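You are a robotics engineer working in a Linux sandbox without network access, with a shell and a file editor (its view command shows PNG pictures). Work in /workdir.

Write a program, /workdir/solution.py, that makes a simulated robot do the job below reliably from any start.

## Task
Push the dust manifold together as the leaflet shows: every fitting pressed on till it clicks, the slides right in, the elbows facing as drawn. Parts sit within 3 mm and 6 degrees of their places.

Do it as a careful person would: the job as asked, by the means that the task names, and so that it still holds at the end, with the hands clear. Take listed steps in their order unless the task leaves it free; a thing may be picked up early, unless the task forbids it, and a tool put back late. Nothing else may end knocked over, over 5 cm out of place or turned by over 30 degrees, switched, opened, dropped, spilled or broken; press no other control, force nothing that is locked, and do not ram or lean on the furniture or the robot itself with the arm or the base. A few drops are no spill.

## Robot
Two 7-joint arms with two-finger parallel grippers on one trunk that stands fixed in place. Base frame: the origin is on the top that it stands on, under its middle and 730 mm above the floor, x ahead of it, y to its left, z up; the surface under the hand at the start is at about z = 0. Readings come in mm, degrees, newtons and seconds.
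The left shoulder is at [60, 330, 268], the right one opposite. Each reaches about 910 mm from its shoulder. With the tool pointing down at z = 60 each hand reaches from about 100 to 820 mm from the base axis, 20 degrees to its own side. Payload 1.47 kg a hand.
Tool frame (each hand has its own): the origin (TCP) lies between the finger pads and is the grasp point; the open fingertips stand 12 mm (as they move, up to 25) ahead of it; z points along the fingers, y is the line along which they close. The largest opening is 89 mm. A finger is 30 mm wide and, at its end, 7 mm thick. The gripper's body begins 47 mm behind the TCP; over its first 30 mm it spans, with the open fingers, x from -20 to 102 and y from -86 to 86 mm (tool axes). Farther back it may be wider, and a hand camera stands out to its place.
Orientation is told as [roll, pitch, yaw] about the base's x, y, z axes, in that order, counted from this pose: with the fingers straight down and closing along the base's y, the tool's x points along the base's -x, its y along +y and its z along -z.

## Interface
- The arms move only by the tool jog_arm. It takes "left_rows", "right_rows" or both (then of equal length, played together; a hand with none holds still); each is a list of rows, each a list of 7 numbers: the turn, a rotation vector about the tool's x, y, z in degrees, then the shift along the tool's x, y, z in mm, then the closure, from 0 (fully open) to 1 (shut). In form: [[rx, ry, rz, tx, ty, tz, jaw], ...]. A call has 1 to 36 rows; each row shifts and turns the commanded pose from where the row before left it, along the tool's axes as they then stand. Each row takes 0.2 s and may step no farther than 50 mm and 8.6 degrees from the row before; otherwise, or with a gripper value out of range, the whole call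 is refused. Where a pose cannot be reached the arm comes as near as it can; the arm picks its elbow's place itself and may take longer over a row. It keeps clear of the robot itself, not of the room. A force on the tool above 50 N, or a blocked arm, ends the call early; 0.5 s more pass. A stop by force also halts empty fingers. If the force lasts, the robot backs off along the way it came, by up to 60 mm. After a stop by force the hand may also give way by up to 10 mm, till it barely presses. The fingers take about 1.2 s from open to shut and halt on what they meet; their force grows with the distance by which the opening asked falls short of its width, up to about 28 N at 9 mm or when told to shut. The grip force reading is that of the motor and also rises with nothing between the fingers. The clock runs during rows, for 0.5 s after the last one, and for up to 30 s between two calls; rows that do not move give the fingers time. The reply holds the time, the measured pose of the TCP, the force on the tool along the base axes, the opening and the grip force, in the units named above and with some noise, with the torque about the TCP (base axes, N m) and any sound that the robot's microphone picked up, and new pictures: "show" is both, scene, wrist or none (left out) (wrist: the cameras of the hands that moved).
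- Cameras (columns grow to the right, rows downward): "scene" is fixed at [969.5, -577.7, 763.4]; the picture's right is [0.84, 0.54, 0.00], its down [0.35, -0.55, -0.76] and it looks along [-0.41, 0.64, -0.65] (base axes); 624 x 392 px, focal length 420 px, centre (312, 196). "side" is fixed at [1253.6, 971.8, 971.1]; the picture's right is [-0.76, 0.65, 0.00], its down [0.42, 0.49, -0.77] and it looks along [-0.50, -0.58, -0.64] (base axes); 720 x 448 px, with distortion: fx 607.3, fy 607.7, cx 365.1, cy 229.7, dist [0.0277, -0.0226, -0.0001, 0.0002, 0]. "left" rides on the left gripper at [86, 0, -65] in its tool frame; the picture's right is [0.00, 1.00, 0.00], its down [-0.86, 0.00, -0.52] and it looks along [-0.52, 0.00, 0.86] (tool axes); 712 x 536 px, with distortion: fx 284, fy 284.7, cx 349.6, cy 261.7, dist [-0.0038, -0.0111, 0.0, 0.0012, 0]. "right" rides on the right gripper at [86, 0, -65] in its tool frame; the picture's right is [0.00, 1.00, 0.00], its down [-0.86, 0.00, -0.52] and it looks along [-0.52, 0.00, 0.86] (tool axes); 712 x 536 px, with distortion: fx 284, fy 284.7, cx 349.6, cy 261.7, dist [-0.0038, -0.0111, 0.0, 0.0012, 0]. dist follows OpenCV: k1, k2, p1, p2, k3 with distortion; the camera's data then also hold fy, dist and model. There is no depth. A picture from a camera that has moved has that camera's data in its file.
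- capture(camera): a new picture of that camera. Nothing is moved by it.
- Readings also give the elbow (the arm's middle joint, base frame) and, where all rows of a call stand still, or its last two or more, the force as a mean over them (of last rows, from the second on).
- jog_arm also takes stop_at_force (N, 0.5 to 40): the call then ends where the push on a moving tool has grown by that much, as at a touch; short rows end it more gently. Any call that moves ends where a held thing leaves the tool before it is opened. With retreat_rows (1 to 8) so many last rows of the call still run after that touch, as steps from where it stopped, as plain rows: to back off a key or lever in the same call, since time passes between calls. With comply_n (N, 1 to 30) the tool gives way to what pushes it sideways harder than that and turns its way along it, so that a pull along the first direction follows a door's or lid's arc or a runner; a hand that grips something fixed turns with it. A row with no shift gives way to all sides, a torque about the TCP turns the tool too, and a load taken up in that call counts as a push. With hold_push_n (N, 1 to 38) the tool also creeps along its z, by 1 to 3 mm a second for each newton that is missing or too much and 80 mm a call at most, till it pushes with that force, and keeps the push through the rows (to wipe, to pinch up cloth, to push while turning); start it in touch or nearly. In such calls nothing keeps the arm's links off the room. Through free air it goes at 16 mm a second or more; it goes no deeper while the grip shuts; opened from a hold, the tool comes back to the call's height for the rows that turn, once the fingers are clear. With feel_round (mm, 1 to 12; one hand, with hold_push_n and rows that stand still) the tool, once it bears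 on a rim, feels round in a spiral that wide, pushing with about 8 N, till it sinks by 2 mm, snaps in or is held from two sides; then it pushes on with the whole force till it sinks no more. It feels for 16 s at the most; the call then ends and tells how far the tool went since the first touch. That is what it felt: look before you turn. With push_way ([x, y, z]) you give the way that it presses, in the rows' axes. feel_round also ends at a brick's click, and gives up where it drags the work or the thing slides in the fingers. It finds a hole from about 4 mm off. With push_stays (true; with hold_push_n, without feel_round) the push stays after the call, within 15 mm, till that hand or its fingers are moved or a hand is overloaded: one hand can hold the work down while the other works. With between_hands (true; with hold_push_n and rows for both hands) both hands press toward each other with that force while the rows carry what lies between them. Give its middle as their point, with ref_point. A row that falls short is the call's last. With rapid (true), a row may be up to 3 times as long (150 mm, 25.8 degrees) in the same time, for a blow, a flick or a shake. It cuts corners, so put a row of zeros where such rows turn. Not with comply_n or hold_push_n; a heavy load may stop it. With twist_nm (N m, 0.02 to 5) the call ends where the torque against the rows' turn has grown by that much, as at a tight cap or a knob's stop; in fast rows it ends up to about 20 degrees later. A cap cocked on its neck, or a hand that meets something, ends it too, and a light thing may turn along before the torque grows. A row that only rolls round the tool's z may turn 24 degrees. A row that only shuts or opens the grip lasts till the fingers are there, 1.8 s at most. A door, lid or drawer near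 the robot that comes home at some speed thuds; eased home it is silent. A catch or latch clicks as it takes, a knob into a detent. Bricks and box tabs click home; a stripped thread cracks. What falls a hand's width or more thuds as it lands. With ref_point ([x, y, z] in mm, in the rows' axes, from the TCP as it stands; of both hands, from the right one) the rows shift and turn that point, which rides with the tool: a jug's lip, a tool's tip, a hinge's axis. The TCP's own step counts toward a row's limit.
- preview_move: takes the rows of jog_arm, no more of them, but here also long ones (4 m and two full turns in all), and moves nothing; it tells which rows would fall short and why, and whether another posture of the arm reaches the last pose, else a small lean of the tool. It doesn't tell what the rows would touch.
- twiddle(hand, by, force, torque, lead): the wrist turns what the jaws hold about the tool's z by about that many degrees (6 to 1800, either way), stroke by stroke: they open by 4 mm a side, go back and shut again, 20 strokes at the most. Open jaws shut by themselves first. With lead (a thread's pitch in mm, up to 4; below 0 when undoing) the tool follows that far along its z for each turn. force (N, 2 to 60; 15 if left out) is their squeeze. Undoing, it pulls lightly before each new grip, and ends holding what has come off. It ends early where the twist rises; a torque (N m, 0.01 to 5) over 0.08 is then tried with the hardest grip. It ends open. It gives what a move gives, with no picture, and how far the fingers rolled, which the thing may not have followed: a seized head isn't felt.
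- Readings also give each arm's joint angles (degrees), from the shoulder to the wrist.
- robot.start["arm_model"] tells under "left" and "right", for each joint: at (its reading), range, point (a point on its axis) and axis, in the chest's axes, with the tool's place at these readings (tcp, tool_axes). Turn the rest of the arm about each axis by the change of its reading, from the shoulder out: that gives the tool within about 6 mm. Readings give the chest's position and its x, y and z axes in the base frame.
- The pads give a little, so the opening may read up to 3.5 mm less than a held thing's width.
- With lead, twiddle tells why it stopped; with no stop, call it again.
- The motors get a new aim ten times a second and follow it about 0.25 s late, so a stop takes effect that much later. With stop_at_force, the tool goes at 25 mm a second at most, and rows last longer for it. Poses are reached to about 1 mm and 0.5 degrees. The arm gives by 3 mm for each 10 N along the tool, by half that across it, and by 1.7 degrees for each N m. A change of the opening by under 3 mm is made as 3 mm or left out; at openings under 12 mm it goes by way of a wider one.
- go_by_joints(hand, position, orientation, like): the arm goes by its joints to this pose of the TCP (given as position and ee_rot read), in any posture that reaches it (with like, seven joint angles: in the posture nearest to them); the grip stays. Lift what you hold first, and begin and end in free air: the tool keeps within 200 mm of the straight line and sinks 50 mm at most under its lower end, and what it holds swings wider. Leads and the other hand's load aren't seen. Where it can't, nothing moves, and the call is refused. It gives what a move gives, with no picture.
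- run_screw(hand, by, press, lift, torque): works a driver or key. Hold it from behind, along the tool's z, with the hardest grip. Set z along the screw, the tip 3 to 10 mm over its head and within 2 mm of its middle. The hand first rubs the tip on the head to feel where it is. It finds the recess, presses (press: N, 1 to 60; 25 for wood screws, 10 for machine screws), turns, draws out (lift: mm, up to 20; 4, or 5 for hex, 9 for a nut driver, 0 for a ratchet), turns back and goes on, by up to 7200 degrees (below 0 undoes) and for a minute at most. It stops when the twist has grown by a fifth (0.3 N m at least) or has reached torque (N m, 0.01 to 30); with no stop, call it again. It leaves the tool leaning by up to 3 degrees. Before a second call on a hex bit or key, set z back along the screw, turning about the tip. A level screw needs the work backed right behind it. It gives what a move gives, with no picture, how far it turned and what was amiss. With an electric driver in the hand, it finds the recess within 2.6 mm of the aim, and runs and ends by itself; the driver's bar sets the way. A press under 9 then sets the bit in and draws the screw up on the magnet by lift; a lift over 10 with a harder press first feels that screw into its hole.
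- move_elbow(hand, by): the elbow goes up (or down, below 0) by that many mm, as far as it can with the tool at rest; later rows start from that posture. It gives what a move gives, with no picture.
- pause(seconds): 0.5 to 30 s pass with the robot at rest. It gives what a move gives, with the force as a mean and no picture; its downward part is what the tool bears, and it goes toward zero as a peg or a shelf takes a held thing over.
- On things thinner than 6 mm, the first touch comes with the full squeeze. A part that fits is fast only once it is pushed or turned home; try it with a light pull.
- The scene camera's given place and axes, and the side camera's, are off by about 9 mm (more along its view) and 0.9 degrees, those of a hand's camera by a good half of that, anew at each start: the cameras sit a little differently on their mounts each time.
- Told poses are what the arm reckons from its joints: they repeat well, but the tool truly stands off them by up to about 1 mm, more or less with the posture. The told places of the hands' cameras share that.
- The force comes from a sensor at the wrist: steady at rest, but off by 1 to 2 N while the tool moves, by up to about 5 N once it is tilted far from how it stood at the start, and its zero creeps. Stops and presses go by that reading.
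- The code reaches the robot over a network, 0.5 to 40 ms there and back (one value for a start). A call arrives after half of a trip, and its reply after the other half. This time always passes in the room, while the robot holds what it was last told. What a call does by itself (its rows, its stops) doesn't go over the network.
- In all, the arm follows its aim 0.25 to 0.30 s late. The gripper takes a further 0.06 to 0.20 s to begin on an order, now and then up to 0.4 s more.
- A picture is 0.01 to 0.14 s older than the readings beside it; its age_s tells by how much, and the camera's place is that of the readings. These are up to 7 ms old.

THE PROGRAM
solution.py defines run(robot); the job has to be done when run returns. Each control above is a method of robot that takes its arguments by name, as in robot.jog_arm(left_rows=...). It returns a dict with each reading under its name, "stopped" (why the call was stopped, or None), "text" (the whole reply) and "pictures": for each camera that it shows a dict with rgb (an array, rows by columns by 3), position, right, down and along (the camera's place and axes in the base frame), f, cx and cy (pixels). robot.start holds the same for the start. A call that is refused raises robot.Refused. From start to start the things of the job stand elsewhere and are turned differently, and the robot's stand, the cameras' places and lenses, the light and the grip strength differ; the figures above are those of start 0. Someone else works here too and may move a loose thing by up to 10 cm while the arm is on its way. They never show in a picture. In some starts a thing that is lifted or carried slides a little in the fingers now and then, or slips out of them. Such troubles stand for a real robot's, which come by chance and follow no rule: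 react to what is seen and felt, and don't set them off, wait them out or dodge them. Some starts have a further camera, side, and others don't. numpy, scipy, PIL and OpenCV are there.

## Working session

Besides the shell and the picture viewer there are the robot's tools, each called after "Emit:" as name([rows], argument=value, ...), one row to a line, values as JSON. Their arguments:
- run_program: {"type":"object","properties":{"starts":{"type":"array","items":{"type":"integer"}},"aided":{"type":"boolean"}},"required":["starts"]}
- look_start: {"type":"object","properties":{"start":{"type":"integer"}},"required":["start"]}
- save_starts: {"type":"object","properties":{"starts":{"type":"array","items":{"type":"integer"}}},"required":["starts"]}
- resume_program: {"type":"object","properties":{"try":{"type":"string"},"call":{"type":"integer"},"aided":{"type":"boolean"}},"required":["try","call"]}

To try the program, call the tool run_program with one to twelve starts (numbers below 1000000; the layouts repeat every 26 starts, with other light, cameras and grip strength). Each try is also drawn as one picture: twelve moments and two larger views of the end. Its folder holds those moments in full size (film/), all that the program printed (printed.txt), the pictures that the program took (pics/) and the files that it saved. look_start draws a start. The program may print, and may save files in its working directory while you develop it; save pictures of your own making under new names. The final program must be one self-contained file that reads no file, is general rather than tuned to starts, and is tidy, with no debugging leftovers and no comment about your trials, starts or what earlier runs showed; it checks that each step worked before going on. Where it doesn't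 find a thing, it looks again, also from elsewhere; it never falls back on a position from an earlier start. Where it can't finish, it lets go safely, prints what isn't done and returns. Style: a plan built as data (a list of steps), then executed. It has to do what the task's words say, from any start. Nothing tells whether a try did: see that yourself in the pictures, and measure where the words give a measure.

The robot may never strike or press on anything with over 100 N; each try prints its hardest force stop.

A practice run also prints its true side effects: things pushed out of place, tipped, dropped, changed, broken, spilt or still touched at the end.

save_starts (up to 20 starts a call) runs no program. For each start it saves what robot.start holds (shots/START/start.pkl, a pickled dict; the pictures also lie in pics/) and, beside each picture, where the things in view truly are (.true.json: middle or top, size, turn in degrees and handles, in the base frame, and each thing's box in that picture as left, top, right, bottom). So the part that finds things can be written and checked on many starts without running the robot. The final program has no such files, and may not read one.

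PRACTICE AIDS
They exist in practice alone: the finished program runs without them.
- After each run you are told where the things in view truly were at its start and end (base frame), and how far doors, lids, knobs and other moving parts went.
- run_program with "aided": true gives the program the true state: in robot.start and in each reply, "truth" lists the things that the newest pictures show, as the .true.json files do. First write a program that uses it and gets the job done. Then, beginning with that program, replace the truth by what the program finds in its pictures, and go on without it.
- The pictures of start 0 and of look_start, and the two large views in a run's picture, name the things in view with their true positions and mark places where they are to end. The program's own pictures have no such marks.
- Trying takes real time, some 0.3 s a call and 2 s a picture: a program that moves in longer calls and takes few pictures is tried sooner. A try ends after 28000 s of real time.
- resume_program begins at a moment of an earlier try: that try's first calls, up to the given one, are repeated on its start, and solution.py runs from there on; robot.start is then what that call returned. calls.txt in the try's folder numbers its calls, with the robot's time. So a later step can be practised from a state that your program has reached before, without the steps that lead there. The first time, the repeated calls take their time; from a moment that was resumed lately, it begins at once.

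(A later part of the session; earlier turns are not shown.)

```bash
cd /workdir && cat src/h_bench.py
```

```text
def slanted(azimuth, *choices):
    """Directions of view that lean from straight down by so many degrees, toward an azimuth changed by so many."""
    return [level(azimuth + change) * np.tan(np.radians(lean)) - Z for lean, change in choices]


PLAIN, SHADED = .07, .12


class Bench:
    """What stands where, as far as the cameras have shown it."""

    def __init__(self, rig):
        self.rig = rig
        self.chamber, self.leaflet = Thing("chamber", chamber_shape()), Thing("leaflet", leaflet_shape())
        self.boards, self.pegs, self.last_seen = [], [], []
        self.parts = all_parts()

    @property
    def loose(self):
        return [part for part in self.parts.values() if part.pose is not None and not part.fitted]

    def things(self, but=None):
        return [thing for thing in [self.chamber, self.leaflet, *self.pegs, *self.loose] if thing is not but]

    def solids(self, but=None):
        return self.things(but) + self.boards + self.last_seen

    def obstacles(self, but=None):
        return Obstacles(self.solids(but))

    def seat_of(self, part, chamber=None):
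        """Where a part is to go. A slide follows its gate; the others stand upright, however their mates lean."""
        mate, seat = self.parts.get(part.mate), part.seat
        if mate:
            seat = (mate.sits if mate.fitted else inverse(self.chamber.pose) @ self.seat_of(mate)) @ seat
        return (chamber or self.chamber).pose @ (seat if part.kind == "slide" else pose(seat[:3, 3], part.seat[:3, :3]))

    def fix(self, part):
        """Makes a part a piece of the manifold."""
        part.sits = inverse(self.chamber.pose) @ part.pose
        if part.is_round:
            part.sits[:3, :3] = swing(Z, part.sits[:3, 2])
        self.chamber.shape = self.chamber.shape.joined(part.shape, part.sits)

    def balanced(self, views):
        views = [view for view in views if view]
        for view in views:
            view.balance([self.chamber, *self.boards])
        return views

    def nearest_arms(self, point):
        return sorted(self.rig.arms, key=lambda arm: np.linalg.norm(arm.linkage.shoulder - point))

    def calibrate(self, camera, views, offsets):
        """Finds the chamber anew in one camera's views and by it how that camera sits; tells how sure that is."""
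        views, trials = [view for view in views if view.camera is camera], [(.36, np.eye(4), self.chamber.pose)]
        for offset in offsets:
            camera.mount = pose(offset)
            fit = fits_of_large(self.chamber, yawed([np.eye(3)], 6), self.chamber.middle, 100, views, [])[0][1]
            refine([fit], views, (8, 6, 5, 4, 3, 3, 2, 2, 1.2, .8), also=[camera])
            trials.append((support(fit, views, slack=1), camera.mount, fit.pose))
            if trials[-1][0] > .5:
                break
        sureness, camera.mount, self.chamber.pose = max(trials, key=lambda trial: trial[0])
        return sureness

    def find_leaflet_and_boards(self, views):
        near, known = self.chamber.middle, [] if self.leaflet.pose is None else [self.leaflet.pose]
        upright_or_fallen = yawed([np.eye(3), turn(-110.5 * X)], 5)
        self.leaflet.pose = fits_of_large(self.leaflet, upright_or_fallen, near, 420, views, [self.chamber], known)[0][1].pose
        known, self.boards = [board.pose for board in self.boards], []
        for sureness, fit in fits_of_large(Thing("board", board_shape()), yawed([np.eye(3)], 6, 180), near, 560, views,
                                           [self.chamber, self.leaflet], known):
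            if sureness > .25 and all(np.linalg.norm(fit.middle - board.middle) > 240 for board in self.boards):
                self.boards = (self.boards + [fit])[:2]

    def find_large_things(self, views, scene):
        self.chamber.pose = from_scene = fits_of_large(self.chamber, yawed([np.eye(3)], 6), 450 * X, 560, [scene], [])[0][1].pose
        for camera in dict.fromkeys(view.camera for view in views):
            self.calibrate(camera, views, [np.zeros(3)])
        scene.camera.mount = inverse(scene.told) @ self.chamber.pose @ inverse(from_scene) @ scene.told
        self.find_leaflet_and_boards(self.balanced(views + [scene]))

    def room(self):
        """The boards lie along the bench, the leaflet stands toward the wall, and the robot stands clear of that wall."""
        ends = np.array([thing.middle * (X + Y) for thing in (*self.boards, self.chamber, self.leaflet)][:2])
        back = unit(np.cross(Z, ends[1] - ends[0]))
        back *= np.sign(back @ (self.leaflet.middle - ends[0]))
        frame = pose(ends.mean(0), np.transpose([np.cross(back, Z), back, Z]))
        columns = carry(inverse(frame), [arm.linkage.shoulder for arm in self.rig.arms])
        along = [*columns[:, 0], *(carry(inverse(frame), ends)[:, :1] + [-125, 125]).ravel()]
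        taken = carry_balls(inverse(frame), np.vstack([arm.linkage.balls(arm.linkage.rest)[1] for arm in self.rig.arms]))
        wall = max(columns[:, 1].max() + 140, np.max(taken[:, 1] + taken[:, 3]))
        return Room(frame, wall, (min(along) - 100, max(along) + 100))

    def mark_limits(self):
        self.rig.obstacles, self.rig.room = Obstacles([self.leaflet], floor=95), self.room()
        for arm in self.rig.arms:
            arm.confine()

    def first_look(self):
        """Finds the large things while the arms stay where they are, since nothing is known yet of what is near them."""
        for arm in self.rig.arms:
            if arm.tool[2, 3] < 345:
                arm.move(shifted(arm.aim, (350 - arm.tool[2, 3]) * Z), step=30)
        views = [view for arm in self.rig.arms for view in arm.look_round()]
        self.find_large_things(views, self.rig.look(Camera("scene")))
        self.mark_limits()
        return views

    def tour(self, turned=0):
        """Pictures of the chamber from both hands, and of each board and what lies round it from four sides."""
        views = []
        for arm in self.rig.arms:
            arm.other.park()
            for board in self.boards:
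                if self.nearest_arms(board.middle)[0] is arm:
                    leans = (28, 0), (28, 25), (28, -25), (15, 0), (3, 0), (40, 180)
                    views += [arm.look_at(board.middle, slanted(azimuth_of(board.pose[:3, 0]) + turned + side, *leans), 330)
                              for side in (0, 90, 180, 270)]
            ahead = azimuth_of(self.chamber.middle - arm.linkage.shoulder) + turned / 2
            for side in (-110, 0, 110):
                leans = (25, 0), (25, 40), (25, -40), (45, 0), (50, -side / 2), (55, -side)
                views.append(arm.look_at(self.chamber.middle, slanted(ahead + side, *leans), 210))
        return self.balanced(views)

    def take_stock(self, views):
        """Works out from the views how the hands' cameras sit and where everything is."""
        cameras = list(dict.fromkeys(view.camera for view in views))
        for camera in cameras:
            if self.calibrate(camera, views, np.vstack([np.zeros(3), 11 * spread(10)])) < .4:
                raise Halt(f"the {camera.name} camera cannot make out the chamber")
        refine([self.chamber], views, (2, 1.2, .8), also=cameras)
        self.find_leaflet_and_boards(self.balanced(views))
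        self.mark_limits()
        self.find_parts(self.parts.values(), self.balanced(views), self.chamber.middle, 800)
        refine([self.chamber, *self.boards, *self.loose], views, (1, .7, .6), self.things(), also=cameras)
        pegs = [board.pose @ pose(rotation=turn(yaw * Z)) for board in self.boards for yaw in (0, 180)]
        self.pegs = [fit for _, fit in best_fits(Thing("pegs", pegs_shape()), pegs, views, self.things(), (1.5, 1))[:1]]

    def floor_at(self, points):
        """The height of the surface under points, leaving out the boards."""
        return DECK * np.all(abs(carry(inverse(self.chamber.pose), points)[..., :2]) < (150, 90), axis=-1)

    def free_spots(self, part, rotation):
        """Level places on the bench or a board where a part, so turned, can be put, and how much room there is round each."""
        feet = np.vstack([np.zeros(3)] + [arm.linkage.shoulder * (X + Y) for arm in self.rig.arms])
        standing = np.vstack([feet] + [carry(thing.pose, thing.shape.hull) for thing in (self.chamber, *self.boards)])
        borders = ConvexHull(standing[:, :2]).equations
        spots = grid(np.arange(0, 900, 15), np.arange(-800, 800, 15))
        spots = spots[(spots[:, :2] @ borders[:, :2].T + borders[:, 2]).max(1) < -65]
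        taken = np.vstack([carry(thing.pose, thing.shape.cloud[::5]) for thing in self.things(but=part)])
        room = np.minimum(cKDTree(taken[:, :2]).query(spots[:, :2])[0], cdist(spots, feet).min(1) - 110)
        reach = np.linalg.norm((part.shape.hull - part.shape.middle) @ rotation[:2].T, axis=1).max()
        for board in self.boards:
            beyond = (abs(carry(inverse(board.pose), spots)[:, :2]) - board.shape.high[:2]).max(1)
            spots[beyond < 0, 2], room[abs(beyond) < reach + 4] = board.shape.high[2], 0
        return spots[room > reach + 18], room[room > reach + 18] - reach

    def best_fit(self, part, poses, views, others):
        """The best supported fit of a part, from these poses, that doesn't reach into what it lies on."""
        fits = [(sureness, fit) for sureness, fit in best_fits(part, poses, views, others, CLOSING_IN)
                if carry(fit.pose, part.shape.hull)[:, 2].min() > self.floor_at(fit.middle) - 4]
        return fits[0] if fits else (0.0, replace(part, pose=poses[0]))

    def fit_at(self, part, seed, views, others):
        """The best fit of a part whose own colour shows at the seed."""
        poses = resting(part.shape, stances(part), (seed * (X + Y) + self.floor_at(seed) * Z)[None])
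        poses = shifted(poses, (seed - carry(poses, part.shape.painted(part.colour).mean(0))) * (X + Y))
        steps = np.arange(-20, 21, 5)
        poses, scores = scan(part.shape, poses, grid(steps, steps, (0, 9)), views[:4], 3.5)
        poses = poses[distinct(part.shape, poses, scores, 40, 4)]
        poses, scores = scan(part.shape, poses, grid(*[(-3, -1.5, 0, 1.5, 3)] * 3), views, 2.5)
        sureness, fit = self.best_fit(part, poses[distinct(part.shape, poses, scores, 6, 6)], views, others)
        return self.best_fit(part, look_alikes(fit), views, others) if sureness > .2 else (sureness, fit)

    def find_parts(self, parts, views, centre, reach, others=None, at_least=DOUBTFUL):
        """Looks for parts in the views, within reach of a point. Each gets its leads, and the best of them as its pose."""
        missing, steps = list(parts), np.arange(-reach, reach + 1, 5)
        others = others or [thing for thing in self.things() if thing not in missing]
        points = grid(steps, steps, (10, 18, 26, 34, 44, 56)) + centre * (X + Y)
        points[:, 2] += self.floor_at(points)
        points = points[votes(points, views)[[list(PAINTS).index(part.colour) for part in missing]].max(0) > .1]
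        points = points[Obstacles(others).tree.query(points, distance_upper_bound=9)[0] > 9]
        evidence, fits = dict(zip(PAINTS, votes(points, views, [self.chamber, self.leaflet]))), []

        def accept(least):
            for sureness, fit, part in sorted(fits, key=lambda entry: -entry[0]):
                if sureness > least and part in missing and not any(overlaps(fit, other) for other in others):
                    part.pose = fit.pose
                    missing.remove(part), others.append(part)
                    apart = part.shape.tree.query(carry(inverse(part.pose), points), distance_upper_bound=12)[0]
                    evidence[part.colour][apart < 12] = 0

        for colour in dict.fromkeys(part.colour for part in parts):
            for _ in range(30):
                rivals = [part for part in missing if part.colour == colour]
                if not rivals or evidence[colour].max(initial=0) < .25:
                    break
                seed = points[evidence[colour].argmax()]
                evidence[colour][np.linalg.norm((points - seed)[:, :2], axis=1) < 24] = 0
                best_views = views_of(seed, views, [self.chamber, self.leaflet], 6)
                fits += [(*self.fit_at(part, seed, best_views, others), part) for part in rivals if best_views]
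                accept(SURE)
        accept(at_least)
        for sureness, fit, part in sorted(fits, key=lambda entry: -entry[0]):
            known = [lead.middle for lead in part.leads] + ([] if part in missing else [part.middle])
            if sureness > .2 and all(np.linalg.norm(fit.middle - place) > 60 for place in known):
                part.leads.append(fit)
        return [part for part in parts if part not in missing]

    def manifold_in(self, views, part):
        """The manifold as the first view has it; the other views are shifted to agree, so that the arms' errors cancel out."""
        others = [self.leaflet, part]

        def fits_from(start):
            return [fit_in(view, replace(self.chamber, pose=start), others) for view in views]

        def best(fits):
            return max(fits, key=lambda pair: pair[0])

        fits = fits_from(self.chamber.pose)
        if best(fits)[0] < FAIRLY_SURE:
            far = fits_from(fits_of_large(self.chamber, yawed([np.eye(3)], 6), self.chamber.middle, 160, views, others)[0][1].pose)
            fits = far if best(far)[0] > max(best(fits)[0] + .08, FAIRLY_SURE) else fits
        sureness, clearest = best(fits)
        if sureness < LOST:
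            raise Halt("the chamber cannot be made out")
        if sureness > FAIRLY_SURE:
            self.chamber.pose = pose(clearest.pose[:3, 3] * (X + Y), turn(azimuth_of(clearest.pose[:3, 0]) * Z))
        for view, (_, fit) in zip(views, fits):
            view.told = fits[0][1].pose @ inverse(fit.pose) @ view.told
        return fits[0][1]

    def look_closely(self, point, azimuths, lean=35):
        """Pictures of a point from near by, toward each azimuth, by whichever arm gets there."""
        leans = [(lean, 0), (lean, 25), (lean, -25), (lean - 12, 0), (lean, 55), (lean, -55), (12, 0)]
        self.rig.obstacles, views = self.obstacles(), []
        for arm in self.nearest_arms(point):
            arm.other.park()
            for azimuth in azimuths[len(views):]:
                views += self.balanced([arm.look_at(point, slanted(azimuth, *leans), 195)
                                        or arm.look_at(point, slanted(azimuth, *leans, (50, 110), (50, -110)), 300)])
            if views:
                break
        return views

    def confirm(self, part):
        """Takes a close look where a part is thought to be; if it is there, corrects its pose and gives the pictures."""
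        ahead = azimuth_of(part.middle - self.nearest_arms(part.middle)[0].linkage.shoulder)
        views = self.look_closely(part.middle, [ahead - 55, ahead + 55])
        sureness, fit = self.best_fit(part, look_alikes(part), views, self.things(part)) if views else (0.0, part)
        if sureness < SURE and views:
            views += self.look_closely(part.middle, [ahead + 180])
            guesses, found = [fit.pose, fit_near(part, views, self.things(part))[1].pose], replace(part, leads=[])
            if self.find_parts([found], views, part.middle, 150, self.things(part)):
                guesses += look_alikes(found)
            sureness, fit = self.best_fit(part, guesses, views, self.things(part))
        rivals = [other for other in self.loose if other is not part and overlaps(fit, other)]
        if sureness < FAIRLY_SURE or any(support(rival, views, self.things(part), .7) > sureness for rival in rivals):
            return None
        if overlaps(fit, self.leaflet) or overlaps(fit, self.chamber) and np.linalg.norm((self.seat_of(part) - fit.pose)[:3, 3]) > 20:
            return None
        part.pose = fit.pose
        self.follow_neighbours(part, views)
        return views

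    def follow_neighbours(self, part, views):
        """Corrects the poses of the loose parts round one, which may have been nudged or moved."""
        astray = []
        for other in self.loose:
            if other is not part and np.linalg.norm(other.middle - part.middle) < 140:
                seen = views_of(other.middle, views, [self.chamber, self.leaflet], 3)
                if len(seen) > 1:
                    sureness, fit = self.best_fit(other, [other.pose], seen, self.things(other))
                    if sureness > FAIRLY_SURE:
                        other.pose = fit.pose
                    else:
                        astray.append(other)
        if astray:
            self.find_parts(astray, views, part.middle, 220, at_least=.38)

    def find_slot(self, gate, views):
        """Turns a gate's pose so that its slot is on the right side; tells whether the slot could be made out."""
        quarters, others = pose(rotation=turn(np.arange(0, 360, 90)[:, None] * Z)), self.things(gate)
        sides, best = gate.pose @ quarters, [(0.0, 0.0)] * 4
        unvisited = abs(sides[:, 2, 1]) < .7
        while True:
            for view in views:
                sureness, fit = best_fits(replace(gate, stiffness=NEAR), [gate.pose], [view], others, CLOSING_IN, 700)[0]
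                if sureness > FAIRLY_SURE:
                    best = list(map(max, best, [slot_shade(replace(gate, pose=side), view, others) for side in fit.pose @ quarters]))
            heights, shades = np.transpose(best)
            slotted, plain = (heights > 5) & (shades > SHADED), (heights > 8.5) & (shades < PLAIN)
            unvisited &= ~plain
            if not unvisited.any() and not slotted.any():
                slotted = ~plain
            if slotted.sum() == 1:
                gate.pose = sides[slotted.argmax()]
                return True
            if not unvisited.any():
                return False
            side = np.argmax(unvisited * (1 + shades))
            views, unvisited[side] = self.look_closely(gate.middle, [azimuth_of(sides[side, :3, 1])], 52), False

    def locate(self, part):
        """Gives close pictures of a part; where it isn't as thought, follows other leads and then searches the bench anew."""
        if part.pose is not None:
            self.last_seen.append(replace(part))
        for search in range(3):
            if search:
                self.rig.obstacles, part.leads = Obstacles(self.things() + self.last_seen, floor=60), []
                self.find_parts([part], self.tour(turned=45 * search), self.chamber.middle, 800)
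            for _ in range(4):
                if part.pose is not None and (views := self.confirm(part)):
                    self.last_seen = [ghost for ghost in self.last_seen if ghost.name != part.name]
                    return views
                part.pose = part.leads.pop(0).pose if part.leads else None
        raise Halt(f"the {part.name} is nowhere to be seen")
```

```bash
cd /workdir && sed -n 1005,1080p runs/040_start206/log.txt | cut -c1-220
```

```text
     . #711 PIC 117 left
     < confirm 0.55 True  
   > next_move
     < next_move  4.7 r40/24 r40/75 cpu 5
   > pick_up 
     . #712 1086s go_ l [-133.5, 250.4, 372.6] F [-0.4, 0.0, -0.2] w 43.3  dq 4 like [125. -37.  46. 123. -15. 113. 100.] got [121. -40.  48. 123. -13. 112.  97.] 
     . #713 1088s go_ l [242.1, 103.2, 620.9] F [-0.9, -0.1, -0.3] w 43.3  dq 5 like [104. -45.   3. 120. -75. 105.  91.] got [109. -45.   1. 120. -77. 108.  92.] 
     . #714 1091s go_ l [283.0, 556.4, 667.1] F [-0.9, -0.3, -0.3] w 43.3  dq 1 
     . #715 1094s go_ l [-209.5, 554.5, 788.4] F [-0.2, -0.2, -0.3] w 43.3  dq 6 
     . #716 1096s jog r [410.0, -305.4, 788.4] F [0.8, 1.0, 1.5] w 50.5   
     . #717 1098s go_ l [90.1, 678.7, 788.6] F [-0.9, -0.5, -0.5] w 43.3  dq 6 
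     . #718 1100s go_ l [363.3, 504.9, 789.1] F [-1.2, -0.2, -0.2] w 43.3  dq 0 
     . #719 1101s go_ l [377.5, 181.6, 788.4] F [-0.5, 0.0, 0.0] w 43.3  dq 3 
     . #720 1103s go_ l [120.4, -16.0, 788.0] F [0.0, 0.3, 0.2] w 43.3  dq 7 
     . #721 1106s go_ r [224.1, 48.5, 328.3] F [1.1, 0.5, 1.7] w 50.5  dq 2 
     . #722 1106s go_ r [-13.7, 125.1, 240.9] F [0.5, 1.0, 1.9] w 50.5  dq 2 
     REFUSED go_by_joints go_by_joints was refused: it found no way there; nothing moved [ 81.  40.  33.  86. -27.  85. 134.]
     . #723 1108s go_ r [-25.8, 157.6, 171.3] F [0.8, 0.6, 1.4] w 50.5  dq 1 
     REFUSED go_by_joints go_by_joints was refused: it found no way there; nothing moved [ 81.  40.  33.  86. -27.  85. 134.]
     REFUSED go_by_joints go_by_joints was refused: it found no way there; nothing moved [ 80.  37.  34.  85. -27.  90. 135.]
     !! HALT pick_up go_by_joints was refused: it found no way there; nothing moved 
   > let_go
   > confirm large riser
     . #724 1108s go_ l [121.1, -15.5, 789.1] F [0.0, -0.1, 0.2] w 43.3  dq 7 
     . #725 1111s go_ r [-16.5, 133.8, 223.8] F [1.0, 0.6, 1.4] w 50.5  dq 2 
     . #726 1112s go_ r [151.8, -23.1, 414.3] F [0.5, 0.9, 1.3] w 50.5  dq 1 
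     . #727 1114s go_ r [441.8, -112.0, 619.3] F [0.6, 0.9, 1.4] w 50.5  dq 5 
     . #728 1115s go_ r [328.5, -104.5, 789.1] F [0.1, 1.0, 1.8] w 50.5  dq 2 
     . #729 1117s go_ r [409.6, -305.7, 788.8] F [0.7, 1.1, 1.6] w 50.5  dq 3 
     . #730 1118s go_ l [253.6, -67.9, 790.1] F [-0.6, 0.2, 0.2] w 43.3  dq 2 
     . #731 1119s go_ l [306.9, -83.6, 791.2] F [-0.6, 0.1, 0.0] w 43.3  dq 2 
     . #732 1120s go_ l [349.5, -99.1, 789.0] F [-0.6, 0.0, 0.1] w 43.3  dq 2 
     . #733 1122s go_ l [441.0, -249.1, 557.9] F [-0.7, -0.4, -0.1] w 43.3  dq 1 
     . #734 1124s go_ l [324.3, -182.8, 245.3] F [0.0, -0.5, 0.6] w 43.3  dq 1 
     . #735 1125s go_ l [117.7, 130.1, 135.9] F [0.1, 0.1, -0.2] w 43.3  dq 2 
     . #736 1126s go_ l [117.0, 130.3, 95.6] F [0.0, 0.3, -0.2] w 43.3  dq 2 
     . #737 PIC 118 left
     . #738 1128s go_ l [258.8, -148.8, 182.9] F [-0.4, 0.3, 0.1] w 43.3  dq 3 
     . #739 1130s go_ l [302.6, -228.2, 479.2] F [-0.6, -0.2, 0.1] w 43.3  dq 2 
     . #740 1132s go_ l [21.5, 98.6, 618.6] F [-0.6, -0.1, -0.3] w 43.3  dq 5 like [ 75. -40.  26.  90. -20. 108. 135.] got [ 71. -42.  27.  90. -17. 106. 132.] 
     . #741 1134s go_ l [-133.8, 250.7, 371.6] F [-0.5, -0.3, -0.3] w 43.3  dq 4 like [125. -37.  46. 123. -15. 113. 100.] got [121. -39.  48. 123. -14. 112.  98.] 
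     . #742 1135s go_ l [-134.0, 250.4, 171.8] F [-0.7, 0.1, -0.3] w 43.3  dq 2 
     . #743 PIC 119 left
     < confirm 0.54 True  
   > next_move
     < next_move  5.8 r40/25 r40/75 cpu 5
   > pick_up 
     . #744 1142s go_ l [-133.8, 250.7, 371.9] F [-0.8, -0.2, -0.1] w 43.3  dq 4 like [125. -37.  46. 123. -15. 113. 100.] got [121. -40.  48. 123. -13. 112.  97.] 
     . #745 1143s go_ l [22.2, 98.0, 619.6] F [-0.8, 0.0, 0.0] w 43.3  dq 7 like [ 75. -40.  26.  90. -20. 108. 135.] got [ 82. -38.  25.  89. -23. 110. 138.] 
     . #746 1145s go_ l [264.0, 161.8, 664.9] F [-1.0, 0.1, -0.3] w 43.3  dq 1 
     . #747 1147s go_ l [334.0, 434.0, 710.8] F [-1.0, -0.5, -0.6] w 43.3  dq 0 
     . #748 1149s go_ l [110.8, 648.9, 751.6] F [-0.9, -0.3, -0.6] w 43.3  dq 2 
     . #749 1152s go_ l [-208.2, 556.1, 788.9] F [-0.2, -0.1, -0.5] w 43.3  dq 5 
     . #750 1154s go_ l [90.1, 678.8, 788.5] F [-1.2, -0.1, -0.7] w 43.3  dq 5 
     . #751 1156s go_ l [363.7, 505.1, 788.9] F [-1.2, -0.2, -0.8] w 43.3  dq 2 
     . #752 1158s go_ l [377.3, 181.6, 788.4] F [-0.9, -0.2, -0.3] w 43.3  dq 3 
     . #753 1160s go_ l [120.5, -15.4, 788.0] F [-0.1, 0.2, 0.1] w 43.3  dq 4 
     . #754 1163s go_ r [231.1, 123.3, 357.1] F [0.9, 0.6, 1.9] w 50.5  dq 1 
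     . #755 1165s go_ r [-7.9, 72.0, 267.4] F [0.7, 0.7, 1.2] w 50.5  dq 3 
     . #756 1167s go_ r [-57.0, 107.6, 259.6] F [0.6, 0.6, 0.9] w 50.5  dq 1 
     . #757 1168s go_ r [-116.6, 97.3, 201.7] F [0.8, 0.1, 1.1] w 50.5  dq 0 
     REFUSED go_by_joints go_by_joints was refused: it found no way there; nothing moved [ 81.  41.  33.  86. -28.  85. -46.]
     . #758 1170s go_ r [-75.7, 140.3, 148.8] F [0.6, 0.8, 1.2] w 50.5  dq 0 
     REFUSED go_by_joints go_by_joints was refused: it found no way there; nothing moved [ 81.  41.  33.  86. -28.  85. -46.]
     . #759 1171s go_ r [-57.6, 161.1, 124.2] F [0.4, 0.6, 1.6] w 50.5  dq 0 
     REFUSED go_by_joints go_by_joints was refused: it found no way there; nothing moved [ 81.  41.  33.  86. -28.  85. -46.]
     !! HALT pick_up go_by_joints was refused: it found no way there; nothing moved 
   > let_go
   > confirm large riser
     . #760 1172s go_ l [121.1, -16.1, 787.6] F [0.0, -0.1, 0.0] w 43.3  dq 4 
     . #761 1173s go_ r [-106.9, 108.0, 188.4] F [0.5, 0.8, 1.4] w 50.5  dq 1 
     . #762 1174s go_ r [-57.3, 107.4, 259.9] F [0.5, 0.8, 1.6] w 50.5  dq 1 
     . #763 1175s go_ r [35.3, 86.9, 262.1] F [0.6, 0.5, 1.3] w 50.5  dq 0 
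     . #764 1177s go_ r [177.8, 67.9, 301.4] F [0.8, 0.8, 1.5] w 50.5  dq 0 
     . #765 1178s go_ r [360.9, 59.7, 513.4] F [0.3, 1.3, 1.7] w 50.5  dq 3 
     . #766 1180s go_ r [328.8, -104.8, 788.6] F [1.0, 1.4, 2.3] w 50.5  dq 1 
```

```bash
cd /workdir && cat src/a_geometry.py src/b_shapes.py; awk 'length>130{print FILENAME": "FNR": "length}' src/*.py
```

```text
"""Assembles the dust manifold.

Lengths are in mm and angles in degrees; a pose is a 4 x 4 matrix. Every part has its origin in the
middle of its underside and z up as it sits in the finished manifold. The chamber's front, with the
labels, is its -y side.
"""
from collections import Counter
from contextlib import suppress
from copy import copy
from dataclasses import dataclass, field, replace
from functools import cache, partial, cached_property
from itertools import combinations, combinations_with_replacement, groupby, islice, product

import cv2
import numpy as np
from scipy.spatial import ConvexHull, cKDTree
from scipy.spatial.distance import cdist
from scipy.spatial.transform import Rotation

X, Y, Z = np.eye(3)


# ---------------------------------------------------------------- poses

def unit(v):
    v = np.asarray(v, float)
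    return v / np.maximum(np.linalg.norm(v, axis=-1, keepdims=True), 1e-9)


def turn(rotvec):
    return Rotation.from_rotvec(rotvec, degrees=True).as_matrix()


def rotvec_of(rotation):
    return Rotation.from_matrix(rotation).as_rotvec(degrees=True)


def pose(place=(0, 0, 0), rotation=np.eye(3)):
    """One pose, or a stack of them from stacks of places and rotations."""
    place, rotation = np.asarray(place, float), np.asarray(rotation, float)
    out = np.zeros(np.broadcast_shapes(place.shape[:-1], rotation.shape[:-2]) + (4, 4))
    out[..., :3, :3], out[..., :3, 3], out[..., 3, 3] = rotation, place, 1
    return out


def inverse(frame):
    back = np.swapaxes(frame[..., :3, :3], -1, -2)
    return pose(-(back @ frame[..., :3, 3:])[..., 0], back)


def carry(frame, points):
    """Points given in a frame (or in each of a stack of frames), as seen from outside it."""
    points = np.asarray(points, float)
    if points.ndim == 1:
        return frame[..., :3, :3] @ points + frame[..., :3, 3]
    return points @ np.swapaxes(frame[..., :3, :3], -1, -2) + frame[..., None, :3, 3]


def shifted(frame, by):
    return pose(by) @ frame


def turned_about(point, rotvec):
    rotation = turn(rotvec)
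    return pose(point - rotation @ point, rotation)


def twist(about, change):
    """A small shift and a turn about a point."""
    return shifted(turned_about(about, change[3:]), change[:3])


def swing(source, target):
    """The shortest rotation that takes one direction to another."""
    axis = np.cross(source, target)
    angle = np.degrees(np.arctan2(np.linalg.norm(axis), np.dot(source, target)))
    return turn(unit(axis + 1e-7 * np.cross(source, [.3, .8, .5])) * angle)


def angle_between(a, b):
    return np.degrees(np.arccos(np.clip(np.sum(unit(a) * unit(b), axis=-1), -1, 1)))


def level(azimuth):
    """The level direction at an azimuth."""
    azimuth = np.radians(azimuth)
    return np.stack([np.cos(azimuth), np.sin(azimuth), 0 * azimuth], -1)


def azimuth_of(v):
    return np.degrees(np.arctan2(v[..., 1], v[..., 0]))


def spread(count):
    """Directions spread evenly over the sphere."""
    z = 1 - (2 * np.arange(count) + 1) / count
    return level(137.508 * np.arange(count)) * np.sqrt(1 - z * z)[:, None] + z[:, None] * Z


def between(start, end, spacing):
    """Points evenly spaced between two points, without these."""
    start, end = np.asarray(start, float), np.asarray(end, float)
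    count = max(1, int(np.linalg.norm(end - start) / spacing + .47))
    return start + (end - start) * ((np.arange(count) + .5) / count)[:, None]


def evenly(rows, count):
    """So many rows taken evenly from an array."""
    return rows[((np.arange(count) + .5) * len(rows) / max(count, 1)).astype(int)]


# ---------------------------------------------------------------- shapes

SPACING = 3.0

# A paint is a range each of ln(red / green), ln(green / blue) and the mean ln of the three.
PAINTS = {
    "red": ((.66, 9), (-.2, .5), (2.6, 9)),
    "yellow": ((.08, .7), (.72, 9), (3.3, 9)),
    "blue": ((-9, -.22), (-9, -.2), (3.0, 9)),
    "green": ((-9, -.22), (.15, 9), (3.0, 9)),
    "white": ((-.13, .17), (-.12, .2), (4.85, 9)),
    "grey": ((-.2, .14), (-.2, .13), (3.2, 5.1)),
    "dark": ((-.3, .25), (-.3, .25), (0, 4.15)),
    "wood": ((.12, .38), (.2, .55), (4.8, 9)),
    "paper": ((.01, .19), (.07, .27), (4.6, 9)),
    "peg": ((.22, .48), (.27, .62), (4.3, 9)),
}


class Tube:
    """A wall drawn as (radius, height, paint) corners and turned about z.

    With bend = (height, radius) the axis curves through a quarter turn toward +x from that height on.
    A corner's paint is that of the side which starts at it; a side without paint lies hidden.
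    """
    CELL, BORDER = .125, 4

    def __init__(self, wall, place=(0, 0, 0), bend=None):
        self.frame, self.bend = pose(place), bend
        corners = np.array([corner[:2] for corner in wall], float)
        self.foot = corners[:, 1].min() - self.BORDER
        size = (corners.max(0) + self.BORDER - [0, self.foot]) / self.CELL
        filled = np.zeros(size[::-1].astype(int), np.uint8)
        cv2.fillPoly(filled, [np.round((corners - [0, self.foot]) / self.CELL).astype(np.int32)], 1)
        self.solid = cv2.distanceTransform(filled, cv2.DIST_L2, 5) * self.CELL > .3
        self.creases, self.skin, self.bands = [], [], []
        for (*corner, paint), after, before in zip(wall, np.roll(corners, -1, 0), wall[-1:] + wall[:-1]):
            if corner[0] > 0 and (paint or before[2]):
                points, out, axis = self.ring(*corner)
                self.creases.append((points, np.cross(axis, out)))
            wider, higher = unit(after - corner)
            for radius, height in between(corner, after, SPACING) if paint else []:
                points, out, axis = self.ring(radius, height)
                self.skin.append((points, higher * out - wider * axis, paint))
                if higher > .5:
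                    self.bands.append([*self.axis_at(height)[0], *axis, radius, -wider / higher])
        points = np.vstack([patch[0] for patch in self.skin + self.creases])
        self.low, self.high = points.min(0), points.max(0)

    def axis_at(self, height):
        if self.bend is None or height <= self.bend[0]:
            return height * Z, Z
        start, radius = self.bend
        angle = min((height - start) / radius, np.pi / 2)
        axis = np.sin(angle) * X + np.cos(angle) * Z
        centre = radius * (1 - np.cos(angle)) * X + (start + radius * np.sin(angle)) * Z
        return centre + (height - start - radius * angle) * axis, axis

    def ring(self, radius, height):
        centre, axis = self.axis_at(height)
        count = max(3, int(2 * np.pi * radius / SPACING))
        flat = level((np.arange(count) + height % 1) * 360 / count)
        out = flat[:, :1] * np.cross(Y, axis) + flat[:, 1:2] * Y
        return centre + radius * out, out, axis

    def inside(self, points):
        x, y, z = np.moveaxis(points, -1, 0)
        if self.bend is not None:
            start, radius = self.bend
            x, z = x - radius, z - start
            angle = np.clip(np.arctan2(z + x, z - x) + np.pi / 4, 0, np.pi / 2)
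            cos, sin = np.cos(angle), np.sin(angle)
            x, z = x * cos - z * sin + radius, x * sin + z * cos + start + radius * angle
        rows, columns = self.solid.shape
        row = np.clip((z - self.foot) / self.CELL + .5, 0, rows - 1).astype(np.int32)
        return self.solid[row, np.minimum(np.sqrt(x * x + y * y) / self.CELL + .5, columns - 1).astype(np.int32)]


class Block:
    """A box, perhaps with a bore along z. Lines, where given, are seen on it in place of its twelve edges."""

    def __init__(self, low, high, paint, bore=0.0, lines=None, frame=np.eye(4), spacing=SPACING):
        self.low, self.high, self.bore, self.frame = np.array(low, float), np.array(high, float), bore, frame
        self.creases, self.skin, self.bands = [], [], []
        corners = list(product(*zip(low, high)))
        if lines is None:
            lines = [(a, b) for a, b in combinations(corners, 2) if np.count_nonzero(np.subtract(a, b)) == 1]
        for start, end in [join for line in lines for join in zip(line, line[1:])]:
            points = between(start, end, spacing)
            self.creases.append((points, np.tile(unit(np.subtract(end, start)), (len(points), 1))))
        paints = [paint] * 3 if isinstance(paint, str) else paint
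        for axis, (end, sign) in product(range(3), ((self.low, -1), (self.high, 1))):
            grid = [[end[i]] if i == axis else between([low[i]], [high[i]], spacing)[:, 0] for i in range(3)]
            points = np.array(list(product(*grid)))
            points = points[np.hypot(points[:, 0], points[:, 1]) >= bore]
            self.skin.append((points, np.tile(sign * np.eye(3)[axis], (len(points), 1)), paints[axis]))

    def inside(self, points):
        hit = points[..., 0] ** 2 + points[..., 1] ** 2 > (self.bore + .3) ** 2 if self.bore else True
        for i in range(3):
            hit = hit & (points[..., i] > self.low[i] + .3) & (points[..., i] < self.high[i] - .3)
        return hit


class Shape:
    """Solid pieces joined into one thing, with the edges and the painted skin that a camera can see."""
    SIGHTS = spread(150)
    SKETCH_EDGES, SKETCH_SKIN = 48, 20

    def __init__(self, *pieces):
        self.pieces = [(piece, inverse(piece.frame)) for piece in pieces]

        def gathered(name):
            pairs = [(carry(piece.frame, patch[0]), patch[1] @ piece.frame[:3, :3].T)
                     for piece in pieces for patch in getattr(piece, name)]
            return [np.vstack(column) for column in zip(*pairs)]

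        self.creases, self.tangents = gathered("creases")
        self.bands = np.array([[*carry(piece.frame, band[:3]), *piece.frame[:3, :3] @ band[3:6], *band[6:]]
                               for piece in pieces for band in piece.bands]).reshape(-1, 8)
        points, normals = gathered("skin")
        paints = np.concatenate([np.full(len(patch[0]), list(PAINTS).index(patch[2]) if patch[2] in PAINTS else -1)
                                 for piece in pieces for patch in piece.skin])
        bare = ~np.any([piece.inside(carry(local, points + .9 * normals)) for piece, local in self.pieces], 0)
        self.points, self.normals, self.paints = points[bare], normals[bare], paints[bare]
        self.cloud = np.vstack([self.points, self.creases])
        self.low, self.high = self.cloud.min(0), self.cloud.max(0)
        self.middle = (self.low + self.high) / 2
        self.radius = np.linalg.norm(self.cloud - self.middle, axis=1).max()
        self.hull = self.cloud[np.unique((spread(300) @ self.cloud.T).argmax(1))]
        self.sketches = {}

    @cached_property
    def tree(self):
        return cKDTree(self.cloud)

    def joined(self, other, at):
        """This shape with another fixed on it."""
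        added = [copy(piece) for piece, _ in other.pieces]
        for piece in added:
            piece.frame = at @ piece.frame
        return Shape(*(piece for piece, _ in self.pieces), *added)

    def painted(self, paint):
        return self.points[self.paints == list(PAINTS).index(paint)]

    def hides(self, points, eye):
        """Whether the shape lies between each of the points and the eye."""
        hidden = np.zeros(len(points), bool)
        for piece, local in self.pieces:
            starts = carry(local, points)
            rays = unit(carry(local, eye) - starts) + 1e-9
            to_low, to_high = (piece.low + .3 - starts) / rays, (piece.high - .3 - starts) / rays
            near, far = np.maximum(np.minimum(to_low, to_high).max(1), 0), np.maximum(to_low, to_high).min(1)
            cross = (far > near) & ~hidden
            if cross.any():
                depths = near[cross, None] + (far - near)[cross, None] * np.linspace(.1, 1, 36) ** 1.5 - .1
                hidden[cross] = piece.inside((starts[cross, None] + depths[..., None] * rays[cross, None]).astype("f")).any(1)
        return hidden

    def edges(self, eye, count):
        """Points and tangents of the creases and outlines that the eye sees, out of about so many in all."""
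        centre, axis, radius, slope = np.split(self.bands, [3, 6, 7], axis=1)
        height = np.sum((eye - centre) * axis, axis=1, keepdims=True)
        toward = eye - centre - height * axis
        cos = (radius - slope * height) / np.maximum(np.linalg.norm(toward, axis=1, keepdims=True), 1e-6)
        cos = np.where(abs(cos) < .97, cos, np.nan)
        ahead, aside = cos * unit(toward), np.sqrt(1 - cos ** 2) * np.cross(axis, unit(toward))
        outs = ahead + aside, ahead - aside
        points = np.vstack([self.creases] + [centre + radius * out for out in outs])
        tangents = np.vstack([self.tangents] + [unit(axis - slope * out) for out in outs])
        chosen = np.flatnonzero(abs(np.sum(unit(eye - points) * tangents, axis=1)) < .96)
        chosen = evenly(chosen, min(count, len(chosen)))
        chosen = chosen[~self.hides(points[chosen], eye)]
        return points[chosen], tangents[chosen]

    def skin(self, eye, count):
        """Points and paints of the skin that the eye sees, out of so many spread evenly over what faces it."""
        facing = np.sum(unit(eye - self.points) * self.normals, axis=1)
        area = np.cumsum(np.where((facing > .3) & (self.paints >= 0), facing, 1e-9))
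        chosen = np.searchsorted(area, area[-1] * (np.arange(count) + .5) / count)
        chosen = chosen[~self.hides(self.points[chosen] + .3 * self.normals[chosen], eye) & (self.paints[chosen] >= 0)]
        return self.points[chosen], self.paints[chosen]

    def sketch(self, directions):
        """For each direction, a fixed number of edge points and tangents, and of skin points and paints."""
        sights, which = np.unique((directions @ self.SIGHTS.T).argmax(1), return_inverse=True)
        for sight in set(sights) - set(self.sketches):
            eye = self.middle + self.SIGHTS[sight] * (300 + 2 * self.radius)
            edges, skin = self.edges(eye, 4 * self.SKETCH_EDGES), self.skin(eye, 3 * self.SKETCH_SKIN)
            if not len(edges[0]) or not len(skin[0]):
                edges, skin = (self.creases, self.tangents), (self.points, np.maximum(self.paints, 0))
            self.sketches[sight] = [evenly(a, self.SKETCH_EDGES) for a in edges] + [evenly(a, self.SKETCH_SKIN) for a in skin]
        return [np.stack(column)[which] for column in zip(*(self.sketches[sight] for sight in sights))]
src/c_things.py: 136: 137
src/d_body.py: 39: 132
src/e_arm.py: 66: 131
src/e_arm.py: 219: 131
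src/h_bench.py: 226: 131
src/h_bench.py: 264: 134
src/h_bench.py: 294: 133
src/i_plan.py: 119: 139
src/i_plan.py: 124: 138
src/i_plan.py: 208: 137
src/i_plan.py: 216: 134
src/i_plan.py: 235: 133
src/i_plan.py: 270: 134
src/i_plan.py: 271: 137
src/j_job.py: 84: 134
src/j_job.py: 156: 131
```

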